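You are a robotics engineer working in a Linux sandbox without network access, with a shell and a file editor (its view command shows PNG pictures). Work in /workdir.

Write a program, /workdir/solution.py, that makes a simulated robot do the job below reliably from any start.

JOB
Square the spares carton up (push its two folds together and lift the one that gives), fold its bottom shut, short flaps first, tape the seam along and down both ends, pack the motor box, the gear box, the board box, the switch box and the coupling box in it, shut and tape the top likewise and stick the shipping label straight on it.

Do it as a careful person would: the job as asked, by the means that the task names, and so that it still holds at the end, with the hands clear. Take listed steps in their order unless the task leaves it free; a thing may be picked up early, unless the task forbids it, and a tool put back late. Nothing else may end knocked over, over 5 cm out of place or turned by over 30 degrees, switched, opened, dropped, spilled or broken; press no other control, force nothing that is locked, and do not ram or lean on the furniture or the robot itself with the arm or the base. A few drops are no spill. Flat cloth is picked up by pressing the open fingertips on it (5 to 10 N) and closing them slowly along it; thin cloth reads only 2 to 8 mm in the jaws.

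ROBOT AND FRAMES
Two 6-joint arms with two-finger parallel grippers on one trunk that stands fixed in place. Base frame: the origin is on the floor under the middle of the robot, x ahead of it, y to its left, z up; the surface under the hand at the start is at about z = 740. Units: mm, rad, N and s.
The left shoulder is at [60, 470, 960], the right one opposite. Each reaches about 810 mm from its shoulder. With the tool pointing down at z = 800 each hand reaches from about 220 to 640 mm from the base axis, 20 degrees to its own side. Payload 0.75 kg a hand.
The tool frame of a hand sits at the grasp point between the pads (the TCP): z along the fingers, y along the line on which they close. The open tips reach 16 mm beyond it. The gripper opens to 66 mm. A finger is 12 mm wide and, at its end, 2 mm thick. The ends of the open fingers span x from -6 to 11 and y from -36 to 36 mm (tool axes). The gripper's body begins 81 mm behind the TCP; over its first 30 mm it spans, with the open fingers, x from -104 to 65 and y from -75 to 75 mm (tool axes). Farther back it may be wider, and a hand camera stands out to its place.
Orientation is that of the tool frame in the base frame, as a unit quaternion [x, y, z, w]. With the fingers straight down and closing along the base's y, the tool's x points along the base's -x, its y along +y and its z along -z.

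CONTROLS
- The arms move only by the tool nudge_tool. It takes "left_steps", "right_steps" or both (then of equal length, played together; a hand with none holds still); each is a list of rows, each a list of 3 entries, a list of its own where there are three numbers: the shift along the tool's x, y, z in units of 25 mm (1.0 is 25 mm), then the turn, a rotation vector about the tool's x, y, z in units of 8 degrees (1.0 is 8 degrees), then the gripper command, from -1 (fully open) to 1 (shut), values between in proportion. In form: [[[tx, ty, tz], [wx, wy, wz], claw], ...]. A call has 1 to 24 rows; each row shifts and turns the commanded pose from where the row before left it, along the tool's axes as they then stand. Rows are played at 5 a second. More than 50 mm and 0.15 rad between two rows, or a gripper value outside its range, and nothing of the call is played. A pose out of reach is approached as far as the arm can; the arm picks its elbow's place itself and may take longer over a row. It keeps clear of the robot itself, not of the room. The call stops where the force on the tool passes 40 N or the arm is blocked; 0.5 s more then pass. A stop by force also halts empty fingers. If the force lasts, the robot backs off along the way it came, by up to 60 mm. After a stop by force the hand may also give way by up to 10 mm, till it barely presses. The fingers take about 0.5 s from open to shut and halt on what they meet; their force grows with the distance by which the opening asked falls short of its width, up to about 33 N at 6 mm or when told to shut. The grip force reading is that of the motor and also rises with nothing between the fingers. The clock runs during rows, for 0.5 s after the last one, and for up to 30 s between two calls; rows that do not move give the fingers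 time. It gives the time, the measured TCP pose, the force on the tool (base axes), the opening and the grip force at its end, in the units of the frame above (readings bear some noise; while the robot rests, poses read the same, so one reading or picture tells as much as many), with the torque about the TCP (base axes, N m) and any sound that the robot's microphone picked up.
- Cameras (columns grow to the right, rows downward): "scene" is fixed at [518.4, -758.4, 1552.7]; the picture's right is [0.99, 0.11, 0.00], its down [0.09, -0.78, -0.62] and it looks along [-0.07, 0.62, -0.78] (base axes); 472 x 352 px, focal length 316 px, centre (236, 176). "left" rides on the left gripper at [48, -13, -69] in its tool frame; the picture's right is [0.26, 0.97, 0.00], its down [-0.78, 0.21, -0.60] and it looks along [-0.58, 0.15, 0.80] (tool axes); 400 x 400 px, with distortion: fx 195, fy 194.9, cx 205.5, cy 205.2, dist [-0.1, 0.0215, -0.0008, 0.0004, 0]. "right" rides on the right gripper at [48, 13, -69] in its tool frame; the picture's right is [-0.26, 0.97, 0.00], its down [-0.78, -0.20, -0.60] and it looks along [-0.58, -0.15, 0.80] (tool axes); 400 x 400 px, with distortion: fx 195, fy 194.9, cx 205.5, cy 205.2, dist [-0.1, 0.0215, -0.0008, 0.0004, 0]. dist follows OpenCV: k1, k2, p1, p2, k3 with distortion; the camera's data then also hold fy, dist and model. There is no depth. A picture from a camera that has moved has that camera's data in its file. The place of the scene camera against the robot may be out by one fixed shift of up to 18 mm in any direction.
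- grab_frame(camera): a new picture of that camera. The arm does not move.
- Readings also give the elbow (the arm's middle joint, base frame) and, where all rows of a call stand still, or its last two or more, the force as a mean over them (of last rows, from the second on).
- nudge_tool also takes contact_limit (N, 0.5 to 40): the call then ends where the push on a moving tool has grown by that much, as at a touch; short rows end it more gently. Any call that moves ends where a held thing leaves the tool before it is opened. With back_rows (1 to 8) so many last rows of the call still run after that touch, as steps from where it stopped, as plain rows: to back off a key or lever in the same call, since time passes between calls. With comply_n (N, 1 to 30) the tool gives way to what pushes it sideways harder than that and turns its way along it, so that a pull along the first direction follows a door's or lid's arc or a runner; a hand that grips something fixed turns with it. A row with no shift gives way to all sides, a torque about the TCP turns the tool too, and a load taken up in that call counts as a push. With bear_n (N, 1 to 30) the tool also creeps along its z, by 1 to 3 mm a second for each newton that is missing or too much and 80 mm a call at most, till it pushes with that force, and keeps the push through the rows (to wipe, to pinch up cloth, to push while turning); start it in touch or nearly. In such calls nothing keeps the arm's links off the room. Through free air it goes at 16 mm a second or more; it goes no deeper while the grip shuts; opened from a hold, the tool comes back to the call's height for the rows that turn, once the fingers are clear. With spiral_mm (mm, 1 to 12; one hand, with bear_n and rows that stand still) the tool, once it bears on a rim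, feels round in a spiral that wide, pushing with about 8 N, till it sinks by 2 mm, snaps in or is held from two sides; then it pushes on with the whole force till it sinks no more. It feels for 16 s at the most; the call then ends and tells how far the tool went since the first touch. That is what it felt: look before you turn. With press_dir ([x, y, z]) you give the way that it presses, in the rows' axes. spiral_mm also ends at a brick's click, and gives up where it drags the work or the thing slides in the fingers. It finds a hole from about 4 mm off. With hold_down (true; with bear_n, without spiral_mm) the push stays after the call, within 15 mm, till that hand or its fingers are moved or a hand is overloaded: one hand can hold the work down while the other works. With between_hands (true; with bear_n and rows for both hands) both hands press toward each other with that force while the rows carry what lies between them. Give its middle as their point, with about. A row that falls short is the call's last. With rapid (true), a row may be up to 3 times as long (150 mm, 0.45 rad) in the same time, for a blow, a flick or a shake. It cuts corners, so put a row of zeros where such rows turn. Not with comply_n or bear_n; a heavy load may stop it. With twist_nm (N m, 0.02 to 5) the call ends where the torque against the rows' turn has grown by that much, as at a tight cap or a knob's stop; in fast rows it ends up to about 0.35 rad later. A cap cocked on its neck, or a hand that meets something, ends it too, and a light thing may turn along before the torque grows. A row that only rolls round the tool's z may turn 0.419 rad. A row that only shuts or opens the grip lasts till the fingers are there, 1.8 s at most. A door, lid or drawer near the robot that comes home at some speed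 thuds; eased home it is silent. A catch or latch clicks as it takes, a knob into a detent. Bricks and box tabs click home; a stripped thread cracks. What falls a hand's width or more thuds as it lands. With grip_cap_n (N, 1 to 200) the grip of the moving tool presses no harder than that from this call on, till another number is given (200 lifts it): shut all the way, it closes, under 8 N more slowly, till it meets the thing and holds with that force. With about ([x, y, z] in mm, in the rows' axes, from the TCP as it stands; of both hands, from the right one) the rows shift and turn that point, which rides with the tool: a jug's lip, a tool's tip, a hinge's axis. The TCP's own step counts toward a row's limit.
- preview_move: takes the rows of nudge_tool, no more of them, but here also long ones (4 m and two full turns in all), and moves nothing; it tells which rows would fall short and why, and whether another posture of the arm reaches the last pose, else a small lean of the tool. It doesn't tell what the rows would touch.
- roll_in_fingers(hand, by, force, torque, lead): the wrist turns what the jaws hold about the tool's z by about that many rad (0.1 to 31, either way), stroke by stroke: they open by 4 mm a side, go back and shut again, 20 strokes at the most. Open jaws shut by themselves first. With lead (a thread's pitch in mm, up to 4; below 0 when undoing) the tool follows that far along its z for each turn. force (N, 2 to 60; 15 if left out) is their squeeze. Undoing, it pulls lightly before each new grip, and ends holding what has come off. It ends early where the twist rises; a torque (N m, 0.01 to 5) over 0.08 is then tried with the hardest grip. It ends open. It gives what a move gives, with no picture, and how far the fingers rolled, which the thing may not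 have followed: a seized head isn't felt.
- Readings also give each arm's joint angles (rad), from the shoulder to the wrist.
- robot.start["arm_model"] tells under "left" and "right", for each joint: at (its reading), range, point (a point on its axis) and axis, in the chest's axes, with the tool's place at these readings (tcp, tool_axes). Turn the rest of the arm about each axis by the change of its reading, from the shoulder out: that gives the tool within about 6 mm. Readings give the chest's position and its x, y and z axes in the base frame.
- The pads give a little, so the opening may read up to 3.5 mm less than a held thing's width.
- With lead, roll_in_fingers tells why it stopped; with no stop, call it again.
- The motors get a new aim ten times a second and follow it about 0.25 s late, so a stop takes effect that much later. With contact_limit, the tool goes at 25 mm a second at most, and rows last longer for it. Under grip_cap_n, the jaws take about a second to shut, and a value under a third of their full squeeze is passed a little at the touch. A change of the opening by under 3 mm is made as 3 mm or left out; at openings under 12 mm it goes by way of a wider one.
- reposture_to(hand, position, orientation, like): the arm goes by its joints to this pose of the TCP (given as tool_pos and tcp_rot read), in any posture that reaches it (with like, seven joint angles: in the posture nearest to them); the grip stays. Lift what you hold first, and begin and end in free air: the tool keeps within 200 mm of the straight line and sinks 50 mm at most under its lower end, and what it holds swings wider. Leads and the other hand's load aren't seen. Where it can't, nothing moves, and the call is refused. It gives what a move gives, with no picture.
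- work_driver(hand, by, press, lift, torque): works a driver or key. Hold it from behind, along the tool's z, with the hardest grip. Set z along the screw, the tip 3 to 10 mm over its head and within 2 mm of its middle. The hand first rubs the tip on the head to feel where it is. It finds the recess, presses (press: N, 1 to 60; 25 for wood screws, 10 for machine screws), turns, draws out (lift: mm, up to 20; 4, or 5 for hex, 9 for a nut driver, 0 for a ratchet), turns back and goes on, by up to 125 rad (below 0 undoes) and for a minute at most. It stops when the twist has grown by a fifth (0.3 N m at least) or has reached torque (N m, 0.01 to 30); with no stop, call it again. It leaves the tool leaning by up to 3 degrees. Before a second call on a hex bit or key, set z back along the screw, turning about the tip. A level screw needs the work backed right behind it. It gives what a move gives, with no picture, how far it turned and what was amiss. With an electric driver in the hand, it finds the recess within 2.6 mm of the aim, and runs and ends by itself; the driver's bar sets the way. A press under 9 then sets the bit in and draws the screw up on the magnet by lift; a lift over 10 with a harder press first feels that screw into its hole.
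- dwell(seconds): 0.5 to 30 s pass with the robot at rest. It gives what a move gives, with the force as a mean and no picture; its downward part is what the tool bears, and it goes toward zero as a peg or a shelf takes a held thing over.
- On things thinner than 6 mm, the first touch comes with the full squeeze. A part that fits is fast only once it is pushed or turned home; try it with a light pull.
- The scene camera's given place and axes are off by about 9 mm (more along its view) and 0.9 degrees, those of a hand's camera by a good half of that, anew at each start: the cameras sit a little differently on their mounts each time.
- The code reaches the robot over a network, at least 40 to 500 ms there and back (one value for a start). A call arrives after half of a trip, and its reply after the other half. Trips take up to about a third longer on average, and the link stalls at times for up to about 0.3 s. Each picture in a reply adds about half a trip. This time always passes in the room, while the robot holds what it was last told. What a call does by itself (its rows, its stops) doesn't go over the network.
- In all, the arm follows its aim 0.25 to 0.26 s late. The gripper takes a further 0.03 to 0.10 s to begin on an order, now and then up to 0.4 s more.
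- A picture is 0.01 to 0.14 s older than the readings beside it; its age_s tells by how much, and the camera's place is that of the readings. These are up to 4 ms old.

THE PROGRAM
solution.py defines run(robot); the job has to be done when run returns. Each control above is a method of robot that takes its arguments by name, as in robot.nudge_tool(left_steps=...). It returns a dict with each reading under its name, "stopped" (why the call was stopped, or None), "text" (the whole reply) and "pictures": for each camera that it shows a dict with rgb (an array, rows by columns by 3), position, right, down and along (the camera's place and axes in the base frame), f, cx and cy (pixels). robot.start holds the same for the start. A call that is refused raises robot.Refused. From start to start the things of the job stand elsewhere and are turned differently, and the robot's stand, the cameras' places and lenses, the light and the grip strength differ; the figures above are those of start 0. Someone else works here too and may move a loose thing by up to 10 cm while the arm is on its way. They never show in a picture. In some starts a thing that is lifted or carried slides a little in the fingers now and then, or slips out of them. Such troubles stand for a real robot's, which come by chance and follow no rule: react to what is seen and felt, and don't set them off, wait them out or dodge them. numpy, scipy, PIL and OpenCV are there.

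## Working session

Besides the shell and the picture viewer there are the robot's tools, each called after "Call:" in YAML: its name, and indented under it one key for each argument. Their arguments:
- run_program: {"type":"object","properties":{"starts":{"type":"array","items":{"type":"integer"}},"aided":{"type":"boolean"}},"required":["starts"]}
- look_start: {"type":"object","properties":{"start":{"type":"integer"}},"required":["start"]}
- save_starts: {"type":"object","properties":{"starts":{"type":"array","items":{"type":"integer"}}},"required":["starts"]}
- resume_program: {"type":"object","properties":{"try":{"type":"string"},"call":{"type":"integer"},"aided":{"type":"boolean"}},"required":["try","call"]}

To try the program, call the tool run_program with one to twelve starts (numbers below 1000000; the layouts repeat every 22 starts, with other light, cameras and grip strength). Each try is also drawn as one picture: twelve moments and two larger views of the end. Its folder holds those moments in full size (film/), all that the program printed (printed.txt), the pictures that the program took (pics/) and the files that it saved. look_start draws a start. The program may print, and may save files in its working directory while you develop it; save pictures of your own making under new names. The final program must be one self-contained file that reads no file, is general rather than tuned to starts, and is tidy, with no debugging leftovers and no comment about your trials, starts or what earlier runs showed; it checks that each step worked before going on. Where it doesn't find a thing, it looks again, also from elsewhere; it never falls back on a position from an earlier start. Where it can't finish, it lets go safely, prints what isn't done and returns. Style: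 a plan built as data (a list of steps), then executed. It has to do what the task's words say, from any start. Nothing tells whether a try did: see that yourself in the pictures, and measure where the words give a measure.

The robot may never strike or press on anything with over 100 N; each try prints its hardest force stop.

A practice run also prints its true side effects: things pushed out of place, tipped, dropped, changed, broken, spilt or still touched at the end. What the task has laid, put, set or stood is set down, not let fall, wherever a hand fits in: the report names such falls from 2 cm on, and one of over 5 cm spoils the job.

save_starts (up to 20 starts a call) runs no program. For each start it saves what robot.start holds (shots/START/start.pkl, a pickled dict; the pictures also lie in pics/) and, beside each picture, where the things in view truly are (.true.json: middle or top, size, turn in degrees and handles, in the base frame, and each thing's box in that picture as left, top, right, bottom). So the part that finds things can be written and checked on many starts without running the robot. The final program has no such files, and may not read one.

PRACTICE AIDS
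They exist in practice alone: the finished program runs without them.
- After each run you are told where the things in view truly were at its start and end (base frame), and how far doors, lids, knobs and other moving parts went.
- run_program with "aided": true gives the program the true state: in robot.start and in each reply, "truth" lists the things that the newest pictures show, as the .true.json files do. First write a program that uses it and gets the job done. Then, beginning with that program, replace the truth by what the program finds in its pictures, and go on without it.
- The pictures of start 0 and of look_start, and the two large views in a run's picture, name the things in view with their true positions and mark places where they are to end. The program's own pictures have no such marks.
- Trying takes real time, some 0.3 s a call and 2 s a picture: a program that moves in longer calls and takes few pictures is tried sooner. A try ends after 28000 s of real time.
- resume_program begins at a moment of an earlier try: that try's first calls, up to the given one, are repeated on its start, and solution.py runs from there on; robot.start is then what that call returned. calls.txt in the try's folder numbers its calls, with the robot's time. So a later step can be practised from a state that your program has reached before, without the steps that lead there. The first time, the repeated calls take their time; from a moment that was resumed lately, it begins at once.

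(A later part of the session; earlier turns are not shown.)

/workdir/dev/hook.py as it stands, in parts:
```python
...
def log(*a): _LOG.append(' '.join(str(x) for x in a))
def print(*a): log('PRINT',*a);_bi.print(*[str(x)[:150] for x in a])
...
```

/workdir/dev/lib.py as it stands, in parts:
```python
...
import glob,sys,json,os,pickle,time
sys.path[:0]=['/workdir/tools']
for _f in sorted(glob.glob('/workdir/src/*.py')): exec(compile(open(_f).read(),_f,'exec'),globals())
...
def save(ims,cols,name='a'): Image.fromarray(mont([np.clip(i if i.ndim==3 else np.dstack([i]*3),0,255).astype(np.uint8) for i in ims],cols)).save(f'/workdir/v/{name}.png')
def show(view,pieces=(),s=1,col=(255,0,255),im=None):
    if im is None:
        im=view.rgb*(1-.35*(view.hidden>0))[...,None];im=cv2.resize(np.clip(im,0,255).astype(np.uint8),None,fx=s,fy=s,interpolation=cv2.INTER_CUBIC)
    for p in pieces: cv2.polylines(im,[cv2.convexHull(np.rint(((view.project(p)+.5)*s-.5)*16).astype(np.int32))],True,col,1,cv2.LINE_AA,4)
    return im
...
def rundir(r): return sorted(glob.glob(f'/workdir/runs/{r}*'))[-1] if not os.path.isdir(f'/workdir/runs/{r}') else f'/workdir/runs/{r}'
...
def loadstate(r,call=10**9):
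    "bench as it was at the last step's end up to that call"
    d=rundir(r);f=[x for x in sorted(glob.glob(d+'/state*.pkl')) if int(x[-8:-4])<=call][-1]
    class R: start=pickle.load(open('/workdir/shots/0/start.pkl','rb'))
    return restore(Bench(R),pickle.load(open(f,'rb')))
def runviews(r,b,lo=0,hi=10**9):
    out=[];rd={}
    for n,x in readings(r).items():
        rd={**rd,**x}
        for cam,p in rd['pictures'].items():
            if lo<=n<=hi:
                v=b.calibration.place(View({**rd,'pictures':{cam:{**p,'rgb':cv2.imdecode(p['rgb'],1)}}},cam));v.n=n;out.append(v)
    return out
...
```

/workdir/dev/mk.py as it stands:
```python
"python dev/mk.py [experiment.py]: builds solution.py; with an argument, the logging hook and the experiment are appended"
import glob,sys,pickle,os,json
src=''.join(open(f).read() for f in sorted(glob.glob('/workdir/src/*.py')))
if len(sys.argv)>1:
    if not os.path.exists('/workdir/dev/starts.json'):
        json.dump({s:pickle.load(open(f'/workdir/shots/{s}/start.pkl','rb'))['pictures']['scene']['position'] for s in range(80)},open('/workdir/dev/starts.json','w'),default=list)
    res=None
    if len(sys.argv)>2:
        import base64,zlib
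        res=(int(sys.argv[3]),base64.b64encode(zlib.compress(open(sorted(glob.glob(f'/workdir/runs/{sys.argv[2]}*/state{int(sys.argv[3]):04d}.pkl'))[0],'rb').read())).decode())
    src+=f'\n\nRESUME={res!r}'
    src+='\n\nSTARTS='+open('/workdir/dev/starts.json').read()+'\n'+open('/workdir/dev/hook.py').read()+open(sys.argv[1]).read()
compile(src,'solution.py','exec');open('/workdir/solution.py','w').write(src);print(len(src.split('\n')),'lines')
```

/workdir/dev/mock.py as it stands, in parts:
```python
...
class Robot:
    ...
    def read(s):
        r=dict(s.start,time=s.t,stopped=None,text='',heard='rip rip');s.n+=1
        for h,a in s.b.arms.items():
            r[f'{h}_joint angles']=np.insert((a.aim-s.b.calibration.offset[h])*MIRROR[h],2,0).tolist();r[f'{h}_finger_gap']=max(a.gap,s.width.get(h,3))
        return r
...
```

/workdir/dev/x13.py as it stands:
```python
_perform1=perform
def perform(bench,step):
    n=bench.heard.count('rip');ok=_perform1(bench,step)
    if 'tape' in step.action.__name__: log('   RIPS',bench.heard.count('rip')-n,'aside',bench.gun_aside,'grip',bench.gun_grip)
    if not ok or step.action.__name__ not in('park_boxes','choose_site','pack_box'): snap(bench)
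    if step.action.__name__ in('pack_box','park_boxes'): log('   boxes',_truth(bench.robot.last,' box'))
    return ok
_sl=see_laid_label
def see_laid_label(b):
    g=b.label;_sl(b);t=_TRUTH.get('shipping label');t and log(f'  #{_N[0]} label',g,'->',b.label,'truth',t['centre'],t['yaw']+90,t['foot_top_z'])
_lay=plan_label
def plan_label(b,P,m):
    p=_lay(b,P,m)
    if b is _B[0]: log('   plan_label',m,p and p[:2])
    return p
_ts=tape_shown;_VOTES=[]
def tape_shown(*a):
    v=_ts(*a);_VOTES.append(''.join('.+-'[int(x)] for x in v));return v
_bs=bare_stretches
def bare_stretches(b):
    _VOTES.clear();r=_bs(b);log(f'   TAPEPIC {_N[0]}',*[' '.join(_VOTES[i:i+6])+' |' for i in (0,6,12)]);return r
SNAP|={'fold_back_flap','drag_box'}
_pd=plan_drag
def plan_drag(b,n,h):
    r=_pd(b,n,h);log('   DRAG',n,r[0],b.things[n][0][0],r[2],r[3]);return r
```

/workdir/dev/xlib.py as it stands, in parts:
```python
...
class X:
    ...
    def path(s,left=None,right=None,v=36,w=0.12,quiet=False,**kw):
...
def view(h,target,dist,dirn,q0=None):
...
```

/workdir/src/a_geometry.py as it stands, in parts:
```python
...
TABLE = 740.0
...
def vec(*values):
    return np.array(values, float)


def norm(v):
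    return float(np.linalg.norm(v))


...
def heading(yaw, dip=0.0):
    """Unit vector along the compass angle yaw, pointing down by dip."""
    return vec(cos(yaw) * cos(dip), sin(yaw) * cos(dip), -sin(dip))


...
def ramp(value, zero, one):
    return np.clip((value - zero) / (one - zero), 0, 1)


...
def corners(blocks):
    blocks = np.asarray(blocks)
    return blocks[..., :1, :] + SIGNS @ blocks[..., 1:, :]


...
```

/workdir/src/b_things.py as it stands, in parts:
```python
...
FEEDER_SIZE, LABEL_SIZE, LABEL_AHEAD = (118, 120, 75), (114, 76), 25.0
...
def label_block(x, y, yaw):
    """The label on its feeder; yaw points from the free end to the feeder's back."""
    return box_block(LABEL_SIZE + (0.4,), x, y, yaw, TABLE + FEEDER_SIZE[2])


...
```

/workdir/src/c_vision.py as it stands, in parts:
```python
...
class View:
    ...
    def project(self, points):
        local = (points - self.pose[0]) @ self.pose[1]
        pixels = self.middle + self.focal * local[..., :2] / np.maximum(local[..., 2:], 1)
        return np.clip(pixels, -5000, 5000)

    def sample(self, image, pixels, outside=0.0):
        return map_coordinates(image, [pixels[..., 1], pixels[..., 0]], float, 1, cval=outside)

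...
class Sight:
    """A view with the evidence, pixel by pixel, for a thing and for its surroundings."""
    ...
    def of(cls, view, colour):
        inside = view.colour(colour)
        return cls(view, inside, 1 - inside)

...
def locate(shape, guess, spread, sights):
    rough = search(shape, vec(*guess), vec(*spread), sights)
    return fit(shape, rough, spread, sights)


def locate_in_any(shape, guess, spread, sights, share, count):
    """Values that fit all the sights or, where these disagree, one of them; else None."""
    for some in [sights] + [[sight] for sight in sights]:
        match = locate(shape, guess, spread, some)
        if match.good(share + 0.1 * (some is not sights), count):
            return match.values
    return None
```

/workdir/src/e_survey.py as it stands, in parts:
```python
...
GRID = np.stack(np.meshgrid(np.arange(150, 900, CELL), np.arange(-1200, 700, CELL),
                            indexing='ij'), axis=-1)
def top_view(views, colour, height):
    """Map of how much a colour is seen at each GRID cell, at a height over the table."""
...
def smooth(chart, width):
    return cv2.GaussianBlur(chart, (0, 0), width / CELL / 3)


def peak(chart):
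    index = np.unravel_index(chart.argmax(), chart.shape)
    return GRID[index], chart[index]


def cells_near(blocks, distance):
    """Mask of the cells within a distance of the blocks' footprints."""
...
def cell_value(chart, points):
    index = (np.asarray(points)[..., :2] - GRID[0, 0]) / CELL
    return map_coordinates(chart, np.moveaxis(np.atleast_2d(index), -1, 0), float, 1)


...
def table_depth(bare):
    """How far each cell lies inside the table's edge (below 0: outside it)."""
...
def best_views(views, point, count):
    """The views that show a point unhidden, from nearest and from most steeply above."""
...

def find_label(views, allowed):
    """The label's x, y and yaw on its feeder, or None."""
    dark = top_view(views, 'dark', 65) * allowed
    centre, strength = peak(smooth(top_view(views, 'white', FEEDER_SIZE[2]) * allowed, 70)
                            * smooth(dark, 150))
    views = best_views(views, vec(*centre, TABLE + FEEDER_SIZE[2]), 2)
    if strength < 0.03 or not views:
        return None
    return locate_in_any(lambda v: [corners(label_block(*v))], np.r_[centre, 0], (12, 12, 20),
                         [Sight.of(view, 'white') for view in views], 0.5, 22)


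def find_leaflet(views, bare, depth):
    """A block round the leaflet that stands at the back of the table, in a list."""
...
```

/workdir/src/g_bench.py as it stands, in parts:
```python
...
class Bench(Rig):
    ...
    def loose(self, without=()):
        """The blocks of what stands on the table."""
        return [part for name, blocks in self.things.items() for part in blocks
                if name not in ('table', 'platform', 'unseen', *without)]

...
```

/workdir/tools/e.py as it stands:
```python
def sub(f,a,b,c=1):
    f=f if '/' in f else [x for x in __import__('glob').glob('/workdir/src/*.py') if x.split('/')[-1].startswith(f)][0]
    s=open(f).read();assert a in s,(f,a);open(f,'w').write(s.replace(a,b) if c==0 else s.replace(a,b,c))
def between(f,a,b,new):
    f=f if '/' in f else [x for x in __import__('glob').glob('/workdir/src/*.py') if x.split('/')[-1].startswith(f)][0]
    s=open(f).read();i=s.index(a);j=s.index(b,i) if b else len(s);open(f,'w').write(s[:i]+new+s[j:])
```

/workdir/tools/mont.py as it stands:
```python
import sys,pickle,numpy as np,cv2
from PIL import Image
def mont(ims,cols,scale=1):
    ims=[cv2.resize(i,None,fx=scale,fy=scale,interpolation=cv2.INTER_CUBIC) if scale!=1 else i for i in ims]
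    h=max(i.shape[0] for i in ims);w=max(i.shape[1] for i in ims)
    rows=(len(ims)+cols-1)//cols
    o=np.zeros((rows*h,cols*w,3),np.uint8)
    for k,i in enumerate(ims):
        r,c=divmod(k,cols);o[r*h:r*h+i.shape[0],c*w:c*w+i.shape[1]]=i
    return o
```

View /workdir/v/a.png

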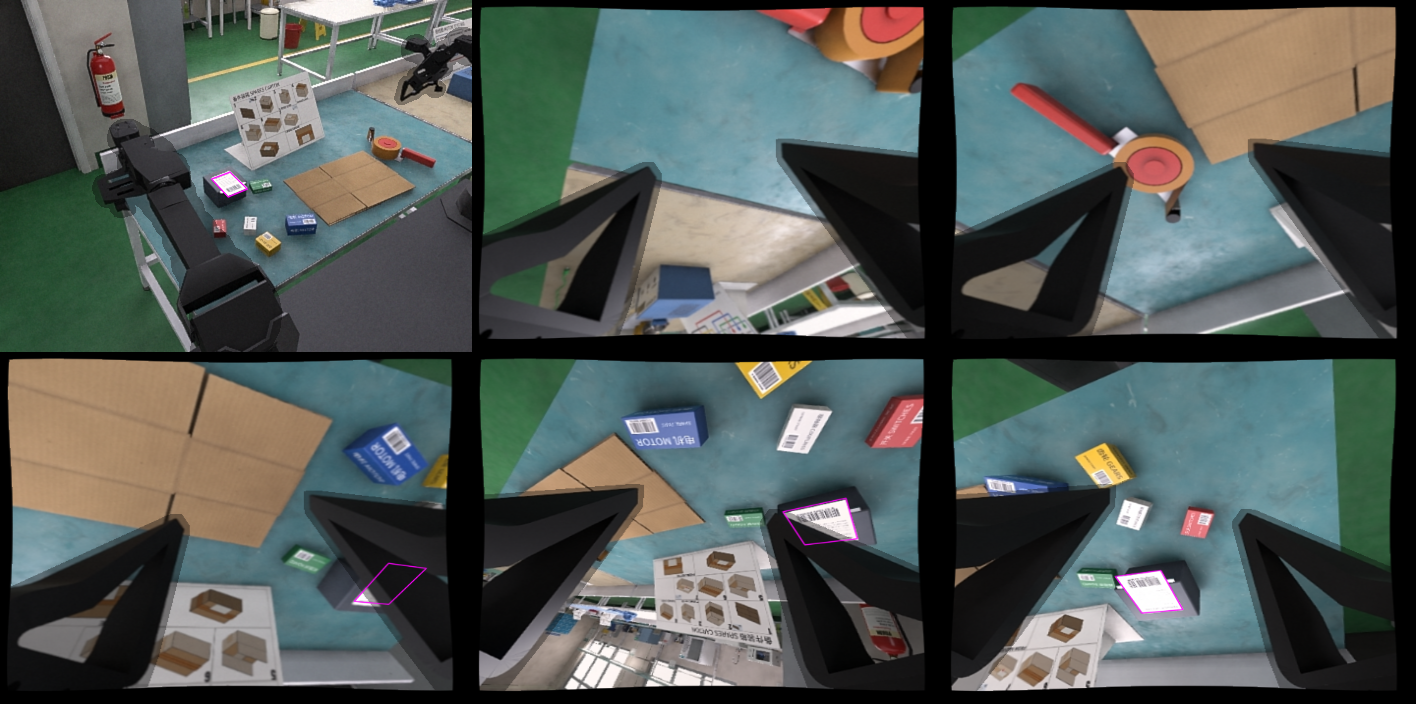

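```bash
cd /workdir; cat > /tmp/t8.py <<'E'
exec(open('/workdir/dev/lib.py').read())
import re
for r in sorted(os.listdir('/workdir/runs')):
    if not r.startswith(('110','109')): continue
    L=open(rundir(r)+'/log.txt').read();marks=[int(x) for x in re.findall(r'MARK (\d+)',L)]
    b=loadstate(r,marks[0]);views=runviews(r,b,marks[0]+2,marks[1])[:6];b2=loadstate(r,marks[1])
    bare = top_view(views, 'table', 0);b.depth = table_depth(bare);b.things['leaflet'] = find_leaflet(views, bare, b.depth)
    allowed=(b.depth > 10) & ~cells_near(b.loose(), 0)
    dark = top_view(views, 'dark', 65) * allowed
    white=top_view(views, 'white', FEEDER_SIZE[2])
    centre, strength = peak(smooth(white * allowed, 70)* smooth(dark, 150))
    print(r,centre,round(strength,3),b2.label,'allowed',cell_value(smooth(allowed.astype(np.float32),70),b2.label)[0].round(2),cell_value(smooth(white,70),b2.label)[0].round(2),cell_value(smooth(dark,150),b2.label)[0].round(2),find_label(views,allowed))
E
python /tmp/t8.py
```

```text
109_start25 [615.  80.] 0.111 [636.8  67.   -1.4] allowed 1.0 0.89 0.1 [636.8  67.   -1.4]
109_start26 [650. 155.] 0.135 [679.1 157.6 -22.7] allowed 1.0 0.89 0.12 [679.1 157.6 -22.7]
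109_start28 [565.  80.] 0.103 [581.9  65.5  13.8] allowed 1.0 0.9 0.09 [581.9  65.5  13.8]Traceback (most recent call last):
  File "/tmp/t8.py", line 6, in <module>
    b=loadstate(r,marks[0]);views=runviews(r,b,marks[0]+2,marks[1])[:6];b2=loadstate(r,marks[1])
                                                          ~~~~~^^^
IndexError: list index out of range
```

```bash
cd /workdir; sed -i 's/^    b=loadstate(r,marks\[0\]);/    if len(marks)<2: continue\n&/' /tmp/t8.py; python /tmp/t8.py | tail -n +4
```

```text
109_start31 [685. 170.] 0.148 [712.3 170.7 -11.9] allowed 1.0 0.89 0.13 [712.3 170.7 -11.9]
109_start32 [625. -90.] 0.234 [ 648.6 -106.1   -7.2] allowed 1.0 0.89 0.22 [ 649.1 -106.1   -7. ]
109_start33 [615.  90.] 0.123 [636.4  85.7  -7.5] allowed 1.0 0.88 0.13 [636.4  85.7  -7.5]
109_start34 [535. -20.] 0.143 [543.1 -41.6  11.8] allowed 1.0 0.89 0.13 [543.7 -42.   11.9]
109_start38 [680. 145.] 0.16 [704.  147.1  -0.7] allowed 1.0 0.88 0.15 [704.  147.1  -0.7]
109_start40 [575. 135.] 0.107 [596.4 124.   -0.9] allowed 1.0 0.89 0.1 [596.4 124.   -0.9]
109_start41 [570. 110.] 0.099 [591.9  98.9  15.9] allowed 1.0 0.9 0.09 [591.9  98.9  15.9]
109_start44 [540. 180.] 0.102 [557.6 166.5  15.1] allowed 1.0 0.89 0.09 [557.6 166.5  15.1]
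110_start42 [630.  80.] 0.13 [649.6  79.8 -14.2] allowed 1.0 0.87 0.14 [649.6  79.8 -14.2]
110_start43 [620. -55.] 0.217 [634.6 -65.7  17. ] allowed 1.0 0.87 0.22 [634.6 -65.7  17. ]
110_start45 [610. 170.] 0.154 [635.4 177.1   0.2] allowed 1.0 0.89 0.14 [635.4 177.1   0.2]
110_start47 [615.  80.] 0.157 [635.5  65.9  -2.4] allowed 1.0 0.92 0.15 None
110_start48 [655. 155.] 0.153 [682.6 157.7 -23. ] allowed 1.0 0.89 0.14 [682.6 157.7 -23. ]
110_start49 [605.  90.] 0.125 [630.1  86.6 -18.5] allowed 1.0 0.86 0.13 [630.1  86.6 -18.5]
110_start50 [555.  75.] 0.13 [581.9  63.4  13.6] allowed 1.0 0.89 0.11 [581.9  63.4  13.6]
110_start51 [660. 135.] 0.186 [682.5 141.8   2.8] allowed 1.0 0.88 0.19 [682.5 141.8   2.8]
110_start52 [630. 125.] 0.143 [646.  125.1  -0. ] allowed 1.0 0.88 0.16 [646.  125.1  -0. ]
110_start53 [685. 165.] 0.169 [713.5 170.7 -11.7] allowed 1.0 0.89 0.15 [713.5 170.7 -11.7]
110_start54 [ 630. -100.] 0.245 [ 651.6 -108.8   -6.9] allowed 1.0 0.88 0.25 [ 651.6 -108.8   -6.9]
110_start55 [620.  90.] 0.138 [636.9  84.9  -7.5] allowed 1.0 0.89 0.14 [636.9  84.9  -7.5]
```

```bash
cd /workdir; python - <<'E'
import sys;sys.path.insert(0,'/workdir/tools')
from e import *
sub('e_','''    dark = top_view(views, 'dark', 65) * allowed
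    centre, strength = peak(smooth(top_view(views, 'white', FEEDER_SIZE[2]) * allowed, 70)
                            * smooth(dark, 150))
    views = best_views(views, vec(*centre, TABLE + FEEDER_SIZE[2]), 2)
''','''    white, dark = (top_view(views, colour, height) * allowed
                   for colour, height in (('white', FEEDER_SIZE[2]), ('dark', 65)))
    rough, strength = peak(smooth(white, 70) * smooth(dark, 150))
    centre = peak(smooth(white, 100) * (np.linalg.norm(GRID - rough, axis=2) < 40))[0]
    views = best_views(views, vec(*centre, TABLE + FEEDER_SIZE[2]), 2)
''')
E
python /tmp/t8.py | sed 's/allowed.*\] *\[/[/; s/allowed [0-9. ]*//' | awk '{$2="";$3="";$4="";print}'
```

```text
109_start25    [636.8 67. -1.4] [636.8 67. -1.4]
109_start26    [679.1 157.6 -22.7] [679.1 157.6 -22.7]
109_start28    [581.9 65.5 13.8] [581.3 66.3 13.5]
109_start31    [712.3 170.7 -11.9] [712.3 170.7 -11.9]
109_start32    [ 648.6 -106.1 -7.2] [ 649.1 -106.1 -7. ]
109_start33    [636.4 85.7 -7.5] [636.4 85.7 -7.5]
109_start34    [543.1 -41.6 11.8] [543.7 -42. 11.9]
109_start38    [704. 147.1 -0.7] [704. 147.1 -0.7]
109_start40    [596.4 124. -0.9] [596.4 124. -0.9]
109_start41    [591.9 98.9 15.9] [591.9 98.9 15.9]
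109_start44    [557.6 166.5 15.1] [557.6 166.5 15.1]
110_start42    [649.6 79.8 -14.2] [650.1 78.8 -13.9]
110_start43    [634.6 -65.7 17. ] [634.6 -65.7 17. ]
110_start45    [635.4 177.1 0.2] [635.3 176.6 0.2]
110_start47    [635.5 65.9 -2.4] None
110_start48    [682.6 157.7 -23. ] [681.4 157.7 -22.6]
110_start49    [630.1 86.6 -18.5] [630.1 86.6 -18.5]
110_start50    [581.9 63.4 13.6] [581.9 63.4 13.6]
110_start51    [682.5 141.8 2.8] [682.5 141.8 2.8]
110_start52    [646. 125.1 -0. ] [646. 125.1 -0. ]
110_start53    [713.5 170.7 -11.7] [713.5 170.7 -11.7]
110_start54    0.245 [ 651.6 -108.8 -6.9] [ 651.6 -108.8 -6.9]
110_start55    [636.9 84.9 -7.5] [636.9 84.9 -7.5]
```

```bash
cd /workdir; cat > /tmp/t9.py <<'E'
exec(open('/workdir/dev/lib.py').read())
import re
r='110_start47'
L=open(rundir(r)+'/log.txt').read();marks=[int(x) for x in re.findall(r'MARK (\d+)',L)]
b=loadstate(r,marks[0]);views=runviews(r,b,marks[0]+2,marks[1])[:6];b2=loadstate(r,marks[1])
vs=best_views(views,vec(*b2.label[:2],TABLE+75),3);ims=[]
for v in vs:
    S=Sight.of(v,'white');m=locate(lambda v: [corners(label_block(*v))], np.r_[b2.label[:2], 0], (12, 12, 20),[S]);print(v.camera,v.n,m.values,m.agreeing,m.total)
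    x,y=v.project(vec(*b2.label[:2],TABLE+75)).astype(int)
    for im in (show(v,[corners(label_block(*m.values))]),np.dstack([S.inside*255]*3)): ims.append(cv2.resize(im[y-60:y+60,x-60:x+60],(300,300)))
save(ims,6)
E
python /tmp/t9.py
```

```text
left 45 [636.3  66.   -2.2] 29 68
scene 34 [638.6  64.   -1.3] 19 29
left 43 [638.8  66.1  -1.8] 37 38
```

View /workdir/v/a.png

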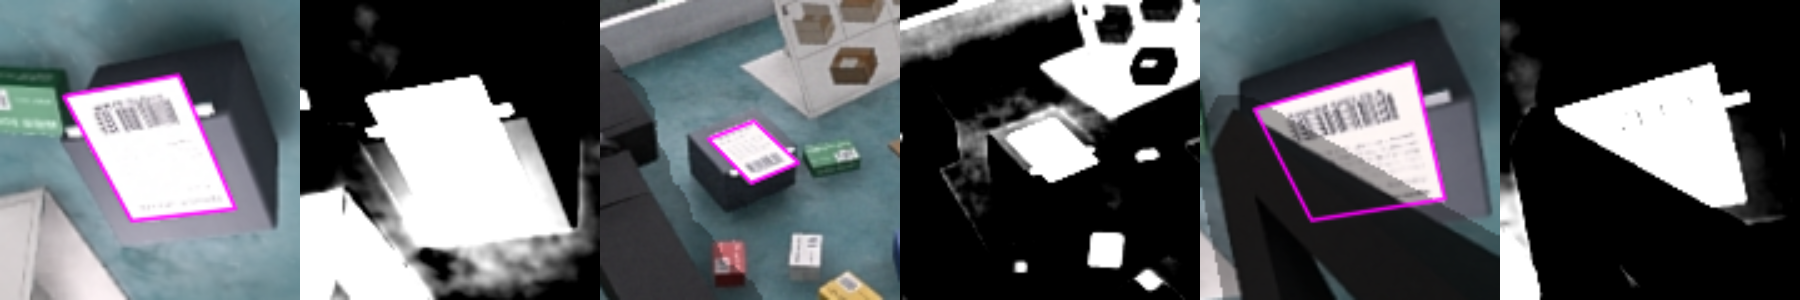

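```bash
cd /workdir; cat src/o_label.py
```

```text
# --------------------------------------------------------- steps: the label

PINCHED = 15.0
HANGING_LABEL = np.array([[0, 0, TIP, 95.0]])
LABEL_SPOTS = [(along, aside, turned) for along in (0, 20, -20, 40, -40) for aside in (43, -43)
               for turned in (180, 0)]
FIRST_DABS = [(48, 0), (32, 0), (16, 0), (2, 0)]
ALL_DABS = [(along * sense, aside) for aside, sense in ((0, -1), (26, 1), (-26, -1))
            for along in np.linspace(-49, 49, 8)]


@dataclass
class Pinch:
    """How the label's end is held: hand and wrist, which way up, how far from the side and above."""
    hand: str
    flips: tuple
    roll: int
    lean: float
    pitch: float

    def way(self, place, height, stations):
        """Waypoints by a label's end; a station is ahead, above, the label's pitch and the gap."""
        side, way = heading(place[2] + 90), []
        for ahead, above, pitch, gap in stations:
            onward = heading(place[2], pitch)
            axes = axes_zy(onward * cos(self.lean) + side * sin(self.lean),
                           cross(onward, side) * self.roll)
            point = vec(*place[:2], height + above)
            point += heading(place[2]) * (ahead + PINCHED - LABEL_SIZE[0] / 2)
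            way.append((point - axes[:, 2] * TIP, axes, gap))
        return way

    def peeling(self, label):
        steep = max(self.pitch, 38)
        grip, *lift = self.way(label, TABLE + FEEDER_SIZE[2], [
            (0, 2, self.pitch, 34), (0, 12, self.pitch, SHUT), (10, 45, steep, SHUT),
            (15, 85, steep, SHUT), (15, 125, 30, SHUT)])
        return [shifted(drawn_back(grip, 45, 34), UP * 30), drawn_back(grip, 25, 34), grip] + lift

    def laying(self, carton, place):
        return self.way(place, carton.at(0, 0, 0)[2], [
            (0, 100, 22, SHUT), (0, 50, 22, SHUT), (0, 30, 28, SHUT), (-2, 12, 36, SHUT),
            (-2, 13, 36, 16), (-35, 15, 36, 16), (-55, 45, 36, 16)])


def label_place(carton, spot):
    return vec(*carton.at(*spot[:2], 0)[:2], carton.yaw + spot[2])


def dabbing_ways(carton, hand, place, dabs):
    """Ways for a fingertip to press on points of the label, one after the other."""
    centre = vec(*place[:2], carton.at(0, 0, 0)[2])
    for more, dip in itertools.product((0, 35, -35), (55, 36)):
        toward = bearing(centre - SHOULDER[hand]) + more
        axes, way = axes_zy(heading(toward, dip), heading(toward + 90)), []
        for dab in dabs:
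            point = touching(centre + yawed(place[2]) @ vec(*dab, 0), UP, axes, SHUT)
            way += [shifted(point, UP * 9)] + [pushing(point, -UP * 9)] * 2 + [shifted(point, UP * 9)]
        yield [shifted(way[0], UP * 40)] + way + [shifted(way[-1], UP * 40)]


def label_pinches(bench):
    """The pinches that can peel the label off, with the carton out of the way; plain ones first."""
    pinches = [Pinch(hand, (flipped,), roll, lean, pitch)
               for pitch, lean, hand, roll, flipped in itertools.product(
                   (25, 40, 55), (0, 20, -20, 40, -40, 55, -55), HANDS, (-1, 1), EITHER_WRIST)]
    return [pinch for pinch in pinches if bench.ease(
        pinch.hand, pinch.peeling(bench.label), ['feeder'], ('arm', 'carton'), pinch.flips) > 5]


def plan_label(bench, pinches, margin):
    """A pinch, a place on the shut carton and the other hand's way, with that margin; or None."""
    carton = bench.carton
    pinches = {(pinch.hand, pinch.flips, pinch.roll, pinch.lean): pinch for pinch in pinches[::-1]
               if bench.ease(pinch.hand, pinch.peeling(bench.label), ['feeder'],
                             flips=pinch.flips) > margin}
    for spot, pinch in itertools.product(LABEL_SPOTS, sorted(
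            pinches.values(), key=lambda pinch: 2 * pinch.pitch + abs(pinch.lean))):
        place, other = label_place(carton, spot), OTHER[pinch.hand]
        way = pinch.laying(carton, place)
        if bench.ease(pinch.hand, way, ['carton'], flips=pinch.flips) > margin:
            holder = bench.path_through(pinch.hand, way[3:], pinch.flips)[0][0]
            balls = bench.arms[pinch.hand].balls(holder, 16)
            for dabs in dabbing_ways(carton, other, place, FIRST_DABS):
                bounds = dabs[:3:2] + dabs[-3::2]
                if bench.ease(other, bounds, ['carton'], flips=UPRIGHT) > margin:
                    path = bench.path_through(other, bounds, UPRIGHT)[0]
                    if room_to_balls(bench.arms[other].balls(path, SHUT), balls).min() > 18:
                        return pinch, place, dabs
    return None


def see_fed_label(bench):
    views, feeder = [], bench.things['feeder']
    for height in (240, 330):
        views += [bench.peek(feeder[1][0], height), bench.look('scene')]
        label = find_label(views, cells_near(feeder, 120))
        if label is not None:
            bench.put_label(label)
            return
    raise Failed('there is no label on the feeder')


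def see_laid_label(bench):
    views, floor = [], bench.carton.at(0, 0, 0)[2]
    for height in (220, 300):
        views += [bench.peek(bench.carton.at(0, 0, 0), height), bench.look('scene')]
        match = locate(lambda v: [corners(box_block(LABEL_SIZE + (0.4,), *v, floor))], bench.label,
                       (15, 15, 8), [Sight.of(view, 'white') for view in views])
        if match.good(0.6, 30):
            bench.label = match.values
            return
    raise Failed('the label does not show on the carton')


def peel_label(bench, pinch):
    hand, way = pinch.hand, pinch.peeling(bench.label)
    bench.rest(OTHER[hand])
    bench.enter(hand, way, pinch.flips)
    bench.settle(hand)
    bench.move(hand, way[1:3], 8)
    bench.settle(hand)
    bench.grip(hand, SHUT)
    bench.move(hand, way[3:], 7, 0.06)
    bench.arms[hand].hold(HANGING_LABEL)


def lay_label(bench):
    """One hand lays the label on a long flap; the other holds it down while the first lets go."""
    see_standing(bench)
    see_fed_label(bench)
    pinches = label_pinches(bench)
    plan = (plan_label(bench, pinches, 14) or plan_label(bench, pinches, 3)
            or plan_label(bench, [replace(pinch, flips=EITHER_WRIST) for pinch in pinches], 0))
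    if not plan:
        raise Failed('no hand can take the label to the carton')
    pinch, place, dabs = plan
    hand, other, way = pinch.hand, OTHER[pinch.hand], pinch.laying(bench.carton, place)
    peel_label(bench, pinch)
    bench.enter(hand, way, pinch.flips)
    bench.settle(hand)
    bench.arms[hand].hold(NOTHING)
    bench.move(hand, way[1:4], 7, 0.06)
    bench.enter(other, dabs, UPRIGHT)
    bench.move(other, dabs[1:-2], 7)
    bench.move(hand, way[4:5] * 2 + way[5:], 5)
    bench.move(other, dabs[-2:], 10)
    bench.label = place
    for hand in HANDS:
        bench.rest(hand)
    see_standing(bench)
    see_laid_label(bench)


def press_label(bench):
    choices = [(hand, way) for hand in HANDS[::-1]
               for way in dabbing_ways(bench.carton, hand, bench.label, ALL_DABS)]
    hand, way = max(choices, key=lambda choice: min(
        25, bench.ease(*choice, ['carton'], flips=UPRIGHT)))
    bench.make_way(hand, way)
    bench.enter(hand, way, UPRIGHT)
    bench.move(hand, way[1:], 9)
    see_laid_label(bench)
    for hand in HANDS:
        bench.rest(hand)
    see_standing(bench)
    askew = abs((bench.label[2] - bench.carton.yaw + 90) % 180 - 90)
    if askew > 5:
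        raise Failed(f'the label is {askew:.0f} degrees askew')
```

```bash
cd /workdir; python - <<'E'
import sys;sys.path.insert(0,'/workdir/tools')
from e import *
sub('e_','''def find_label(views, allowed):''','''def label_sight(view, point):
    """The label at a point is white, and brighter than any sheen on its feeder."""
    around = view.project(point + 25 * np.array([heading(a) for a in range(0, 360, 30)]))
    brightness = view.light / np.percentile(view.sample(view.light, around, 255), 80)
    inside = cv2.morphologyEx(view.colour('white') * ramp(brightness, 0.62, 0.78).astype(np.float32),
                              cv2.MORPH_CLOSE, np.ones((3, 3)))
    return Sight(view, inside, 1 - inside)


def find_label(views, allowed):''')
sub('e_','''    views = best_views(views, vec(*centre, TABLE + FEEDER_SIZE[2]), 2)
    if strength < 0.03 or not views:
        return None
    return locate_in_any(lambda v: [corners(label_block(*v))], np.r_[centre, 0], (12, 12, 20),
                         [Sight.of(view, 'white') for view in views], 0.5, 22)
''','''    point = vec(*centre, TABLE + FEEDER_SIZE[2])
    sights = [label_sight(view, point) for view in best_views(views, point, 2)]
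    if strength < 0.03 or not sights:
        return None
    return locate_in_any(lambda v: [corners(label_block(*v))], np.r_[centre, 0], (12, 12, 20),
                         sights, 0.5, 22)
''')
E
python /tmp/t8.py | sed 's/allowed.*\] *\[/[/; s/allowed [0-9. ]*//' | awk '{$2="";$3="";$4="";print}'
cat > /tmp/t10.py <<'E'
exec(open('/workdir/dev/lib.py').read())
import re
for r in sorted(os.listdir('/workdir/runs')):
    if not r.startswith(('110','109','108')): continue
    L=open(rundir(r)+'/log.txt').read();m=re.findall(r'== lay the label on .* call (\d+)',L)
    if not m: continue
    c=int(m[0]);b=loadstate(r,c);vs=runviews(r,b,c+2,c+14);i=[v.camera!='scene' for v in vs].index(True)
    print(r,b.label,find_label(vs[i:i+2],cells_near(b.things['feeder'],120)))
E
python /tmp/t10.py
```

```text
109_start25    [636.8 67. -1.4] [636.8 67. -1.4]
109_start26    [679.1 157.6 -22.7] [679.1 157.6 -22.7]
109_start28    [581.9 65.5 13.8] [581.3 66.4 13.6]
109_start31    [712.3 170.7 -11.9] [712.3 170.8 -11.9]
109_start32    [ 648.6 -106.1 -7.2] [ 649. -106.1 -7. ]
109_start33    [636.4 85.7 -7.5] [636.4 85.6 -7.4]
109_start34    [543.1 -41.6 11.8] [543.7 -42. 11.9]
109_start38    [704. 147.1 -0.7] [704. 147.4 -0.8]
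109_start40    [596.4 124. -0.9] [596.4 124.1 -0.9]
109_start41    [591.9 98.9 15.9] [592. 98.9 15.9]
109_start44    [557.6 166.5 15.1] [557.6 166.5 15. ]
110_start42    [649.6 79.8 -14.2] [650.1 78.8 -13.9]
110_start43    [634.6 -65.7 17. ] [634.6 -65.7 17.1]
110_start45    [635.4 177.1 0.2] [635.3 176.6 0.3]
110_start47    [635.5 65.9 -2.4] [636.7 66.2 -1.9]
110_start48    [682.6 157.7 -23. ] [681.6 157.6 -22.6]
110_start49    [630.1 86.6 -18.5] [630.1 86.6 -18.5]
110_start50    [581.9 63.4 13.6] [582. 63.4 13.7]
110_start51    [682.5 141.8 2.8] [682.5 141.8 2.8]
110_start52    [646. 125.1 -0. ] [646. 125.2 -0.1]
110_start53    [713.5 170.7 -11.7] [713.5 170.7 -11.8]
110_start54    0.245 [ 651.6 -108.8 -6.9] [ 651.5 -108.8 -7.1]
110_start55    [636.9 84.9 -7.5] [637. 85.1 -7.5]
108_start27 [630.5  86.2 -18.9] [631.7  86.7 -18.7]
108_start29 [681.8 142.5   2.6] [681.4 142.5   2.6]
108_start35 [584.1  36.    3.7] [583.6  34.6   3.8]
108_start36 [593.6  61.5 -12.5] [593.2  60.1 -12.7]
108_start37 [595.6 136.8  21.2] [596.8 137.8  21.2]
108_start39 [648.1 -70.8  10.1] [645.6 -72.2  10.3]
108_start46 [662.  135.6  -8.9] [662.6 134.5  -8.9]
109_start25 [636.8  67.   -1.4] [636.8  67.3  -1.4]
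109_start26 [679.1 157.6 -22.7] [680.5 160.3 -22.5]
109_start28 [581.9  65.5  13.8] [582.3  66.4  13.6]
109_start40 [596.4 124.   -0.9] [597.2 123.9  -0.9]
109_start41 [591.9  98.9  15.9] [590.8 100.2  16.1]
110_start51 [682.5 141.8   2.8] [683.5 142.7   2.7]
110_start52 [646.  125.1  -0. ] [646.  125.1   0.1]
```

```bash
cd /workdir; python dev/mk.py dev/x13.py
```

```text
3229 lines
```

Call:
run_program:
  starts: [56,57,58,59,60,61,62,63,64,65,66,67]
  aided: true

```text
start 56: the program ran to its end; ended at 1288 s after 722 calls; force stops 1, the hardest at 40 N; side effects: none; picture: runs/114_start56/film.png
truly, at the start (base frame, mm): spares carton middle [479.0, -377.0, 742.0], turned -70.0 degrees; motor box middle [422.0, 10.0, 763.0], turned 102.0 degrees; spares carton inside top [437.0, -392.0, 828.0], turned -70.0 degrees; gear box middle [318.0, -182.0, 756.0], turned 165.0 degrees; board box middle [559.0, -172.0, 751.0], turned -40.0 degrees; switch box middle [353.0, 148.0, 753.0], turned -114.0 degrees; coupling box middle [430.0, -146.0, 755.0], turned -5.0 degrees; shipping label middle [542.0, -45.0, 815.0], turned -78.0 degrees; spares carton left bottom flap middle [382.0, -375.0, 749.0], turned to 0.0 degrees (shut 90.0, open 0.0); label feeder middle [567.0, -40.0, 777.0], turned -78.0 degrees; spares carton front bottom flap middle [391.0, -409.0, 742.0], turned to 0.0 degrees (shut 90.0, open 0.0); spares carton left wall middle [467.0, -344.0, 749.0], turned to 2.0 degrees (shut 90.0, open 0.0); spares carton back bottom flap middle [450.0, -568.0, 752.0], turned to 0.0 degrees (shut 90.0, open 0.0); spares carton left top flap middle [551.0, -312.0, 749.0], turned to 0.0 degrees (shut 90.0, open 0.0); spares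 carton front top flap middle [567.0, -344.0, 742.0], turned to 0.0 degrees (shut 90.0, open 0.0); spares carton back wall middle [538.0, -536.0, 752.0], turned to 178.0 degrees (shut 90.0, open 0.0)
truly, at the end (base frame, mm): shipping label middle [552.0, -43.0, 832.0], turned -78.0 degrees; red tape gun middle [467.0, -740.0, 769.0], turned 17.0 degrees
truly, parts that move: spares carton left bottom flap turns from 90 (shut) to 0 (open) degrees: 0 at the start, 0 to 107.2 on the way, 89.7 at the end; spares carton front bottom flap turns from 90 (shut) to 0 (open) degrees: 0 at the start, -8.1 to 90.3 on the way, 90 at the end; spares carton left wall turns from 90 (shut) to 0 (open) degrees: 2 at the start, 2 to 130.5 on the way, 88.8 at the end; spares carton back bottom flap turns from 90 (shut) to 0 (open) degrees: 0 at the start, -10.7 to 90.3 on the way, 90 at the end; spares carton left top flap turns from 90 (shut) to 0 (open) degrees: 0 at the start, -1.1 to 90 on the way, 89.9 at the end; spares carton front top flap turns from 90 (shut) to 0 (open) degrees: 0 at the start, -9 to 90.3 on the way, 90.2 at the end; spares carton back wall turns from 90 (shut) to 0 (open) degrees: 178 at the start, 49.5 to 178 on the way, 91.2 at the end; spares carton back top flap turns from 90 (shut) to 0 (open) degrees: 0 at the start, -8.2 to 90.3 on the way, 89.8 at the end
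trouble in "put the tape gun back": stopped in row 6 (left hand): the force on the tool passed its limit at 40 N (the readings are from after the stop
trouble in "lay the label on": no hand can take the label to the carton
trouble in "lay the label on": no hand can take the label to the carton
trouble in "lay the label on": no hand can take the label to the carton
not done: lay the label on; press the label down

start 57: the program ran to its end; ended at 1283 s after 723 calls; force stops 0; side effects: none; picture: runs/114_start57/film.png
truly, at the start (base frame, mm): spares carton middle [426.0, -266.0, 742.0], turned -86.0 degrees; motor box middle [311.0, -57.0, 763.0], turned -80.0 degrees; spares carton inside top [382.0, -269.0, 828.0], turned -86.0 degrees; gear box middle [350.0, 102.0, 756.0], turned 150.0 degrees; board box middle [392.0, -36.0, 751.0], turned 97.0 degrees; switch box middle [497.0, -91.0, 753.0], turned -25.0 degrees; coupling box middle [499.0, 162.0, 755.0], turned -72.0 degrees; shipping label middle [582.0, 36.0, 815.0], turned -86.0 degrees; spares carton left bottom flap middle [334.0, -237.0, 749.0], turned to 0.0 degrees (shut 90.0, open 0.0); spares carton left wall middle [424.0, -231.0, 749.0], turned to 2.0 degrees (shut 90.0, open 0.0); label feeder middle [608.0, 38.0, 777.0], turned -86.0 degrees; spares carton back wall middle [437.0, -436.0, 752.0], turned to 178.0 degrees (shut 90.0, open 0.0); spares carton back bottom flap middle [344.0, -442.0, 752.0], turned to 0.0 degrees (shut 90.0, open 0.0); spares carton back top flap middle [531.0, -430.0, 752.0], turned to 0.0 degrees (shut 90.0, open 0.0); spares carton right wall middle [440.0, -471.0, 745.0], turned to 2.0 degrees (shut 90.0, open 0.0); spares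 carton right bottom flap middle [350.0, -477.0, 745.0], turned to -0.0 degrees (shut 90.0, open 0.0)
truly, at the end (base frame, mm): spares carton middle [451.0, -209.0, 792.0], turned -64.0 degrees; shipping label middle [409.0, -216.0, 845.0], turned 26.0 degrees; spares carton right top flap middle [408.0, -321.0, 839.0], turned to 89.9 degrees (shut 90.0, open 0.0); spares carton back top flap middle [337.0, -271.0, 843.0], turned to 89.7 degrees (shut 90.0, open 0.0); spares carton right wall middle [428.0, -359.0, 792.0], turned to 87.9 degrees (shut 90.0, open 0.0); spares carton front top flap middle [413.0, -228.0, 843.0], turned to 90.2 degrees (shut 90.0, open 0.0); spares carton back wall middle [298.0, -290.0, 792.0], turned to 92.1 degrees (shut 90.0, open 0.0); spares carton left top flap middle [341.0, -178.0, 839.0], turned to 89.9 degrees (shut 90.0, open 0.0); red tape gun middle [416.0, -696.0, 769.0], turned 14.0 degrees; spares carton left wall middle [321.0, -140.0, 792.0], turned to 87.9 degrees (shut 90.0, open 0.0)
truly, parts that move: spares carton left bottom flap turns from 90 (shut) to 0 (open) degrees: 0 at the start, -1.4 to 95.4 on the way, 89.7 at the end; spares carton left wall turns from 90 (shut) to 0 (open) degrees: 2 at the start, 2 to 130.5 on the way, 87.9 at the end; spares carton back wall turns from 90 (shut) to 0 (open) degrees: 178 at the start, 49.5 to 178 on the way, 92.1 at the end; spares carton back bottom flap turns from 90 (shut) to 0 (open) degrees: 0 at the start, -9.6 to 90.7 on the way, 90 at the end; spares carton back top flap turns from 90 (shut) to 0 (open) degrees: 0 at the start, -7.8 to 90.3 on the way, 89.7 at the end; spares carton right wall turns from 90 (shut) to 0 (open) degrees: 2 at the start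, 2 to 130.5 on the way, 87.9 at the end; spares carton right bottom flap turns from 90 (shut) to 0 (open) degrees: -0 at the start, -0.9 to 114 on the way, 89.8 at the end; spares carton front bottom flap turns from 90 (shut) to 0 (open) degrees: 0 at the start, -8.2 to 90.3 on the way, 90 at the end
trouble in "clear the boxes off the work place": the coupling box was not where it had been
done

start 58: the program ran to its end; ended at 1182 s after 597 calls; force stops 1, the hardest at 40 N; side effects: none; picture: runs/114_start58/film.png
truly, at the start (base frame, mm): spares carton middle [414.0, -289.0, 742.0], turned -78.0 degrees; motor box middle [402.0, 13.0, 763.0], turned -177.0 degrees; spares carton inside top [370.0, -298.0, 828.0], turned -78.0 degrees; gear box middle [377.0, 154.0, 756.0], turned 53.0 degrees; board box middle [502.0, -97.0, 751.0], turned 133.0 degrees; switch box middle [488.0, 154.0, 753.0], turned -109.0 degrees; coupling box middle [595.0, -192.0, 755.0], turned -19.0 degrees; shipping label middle [599.0, 60.0, 815.0], turned -103.0 degrees; spares carton left bottom flap middle [319.0, -273.0, 749.0], turned to 0.0 degrees (shut 90.0, open 0.0); spares carton left wall middle [407.0, -255.0, 749.0], turned to 2.0 degrees (shut 90.0, open 0.0); spares carton front bottom flap middle [322.0, -308.0, 742.0], turned to 0.0 degrees (shut 90.0, open 0.0); spares carton left top flap middle [495.0, -236.0, 749.0], turned to 0.0 degrees (shut 90.0, open 0.0); spares carton front top flap middle [506.0, -270.0, 742.0], turned to 0.0 degrees (shut 90.0, open 0.0); spares carton back bottom flap middle [357.0, -475.0, 752.0], turned to 0.0 degrees (shut 90.0, open 0.0); spares carton back wall middle [449.0, -455.0, 752.0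], turned to 178.0 degrees (shut 90.0, open 0.0); label feeder middle [624.0, 54.0, 777.0], turned -103.0 degrees
truly, at the end (base frame, mm): spares carton middle [501.0, -176.0, 792.0], turned -59.0 degrees; motor box middle [401.0, -182.0, 770.0], turned -59.0 degrees; gear box middle [404.0, -180.0, 809.0], turned 121.0 degrees; switch box middle [453.0, -265.0, 782.0], turned -59.0 degrees; shipping label middle [599.0, 60.0, 815.0], turned -103.0 degrees; spares carton back top flap middle [384.0, -253.0, 869.0], turned to 52.9 degrees (shut 90.0, open 0.0); spares carton right top flap middle [467.0, -292.0, 840.0], turned to 88.9 degrees (shut 90.0, open 0.0); spares carton front top flap middle [471.0, -194.0, 869.0], turned to 53.0 degrees (shut 90.0, open 0.0); spares carton right wall middle [490.0, -328.0, 792.0], turned to 87.7 degrees (shut 90.0, open 0.0); spares carton back wall middle [355.0, -270.0, 792.0], turned to 92.3 degrees (shut 90.0, open 0.0); spares carton left top flap middle [389.0, -155.0, 840.0], turned to 88.9 degrees (shut 90.0, open 0.0); spares carton back bottom flap middle [392.0, -248.0, 742.0], turned to 90.0 degrees (shut 90.0, open 0.0)
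truly, parts that move: spares carton left bottom flap turns from 90 (shut) to 0 (open) degrees: 0 at the start, -4.4 to 95.3 on the way, 89.7 at the end; spares carton left wall turns from 90 (shut) to 0 (open) degrees: 2 at the start, 2 to 127.9 on the way, 87.7 at the end; spares carton front bottom flap turns from 90 (shut) to 0 (open) degrees: 0 at the start, -7.3 to 90.3 on the way, 90 at the end; spares carton left top flap turns from 90 (shut) to 0 (open) degrees: 0 at the start, -1.5 to 90 on the way, 88.9 at the end; spares carton front top flap turns from 90 (shut) to 0 (open) degrees: 0 at the start, -8.1 to 90.3 on the way, 53 at the end; spares carton back bottom flap turns from 90 (shut) to 0 (open) degrees: 0 at the start, -12.9 to 90.7 on the way, 90 at the end; spares carton back wall turns from 90 (shut) to 0 (open) degrees: 178 at the start, 52.1 to 178 on the way, 92.3 at the end; spares carton right bottom flap turns from 90 (shut) to 0 (open) degrees: -0 at the start, -2 to 114.5 on the way, 89.7 at the end
trouble in "fold the top shut": stopped in row 10 (left hand): the force on the tool passed its limit at 40 N (the readings are from after the stop); 
not done: fold the top shut; take the tape gun; tape the top; put the tape gun back; check the tape on the top; lay the label on; press the label down

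start 59: the program ran to its end; ended at 1620 s after 855 calls; force stops 0; side effects: none; picture: runs/114_start59/film.png
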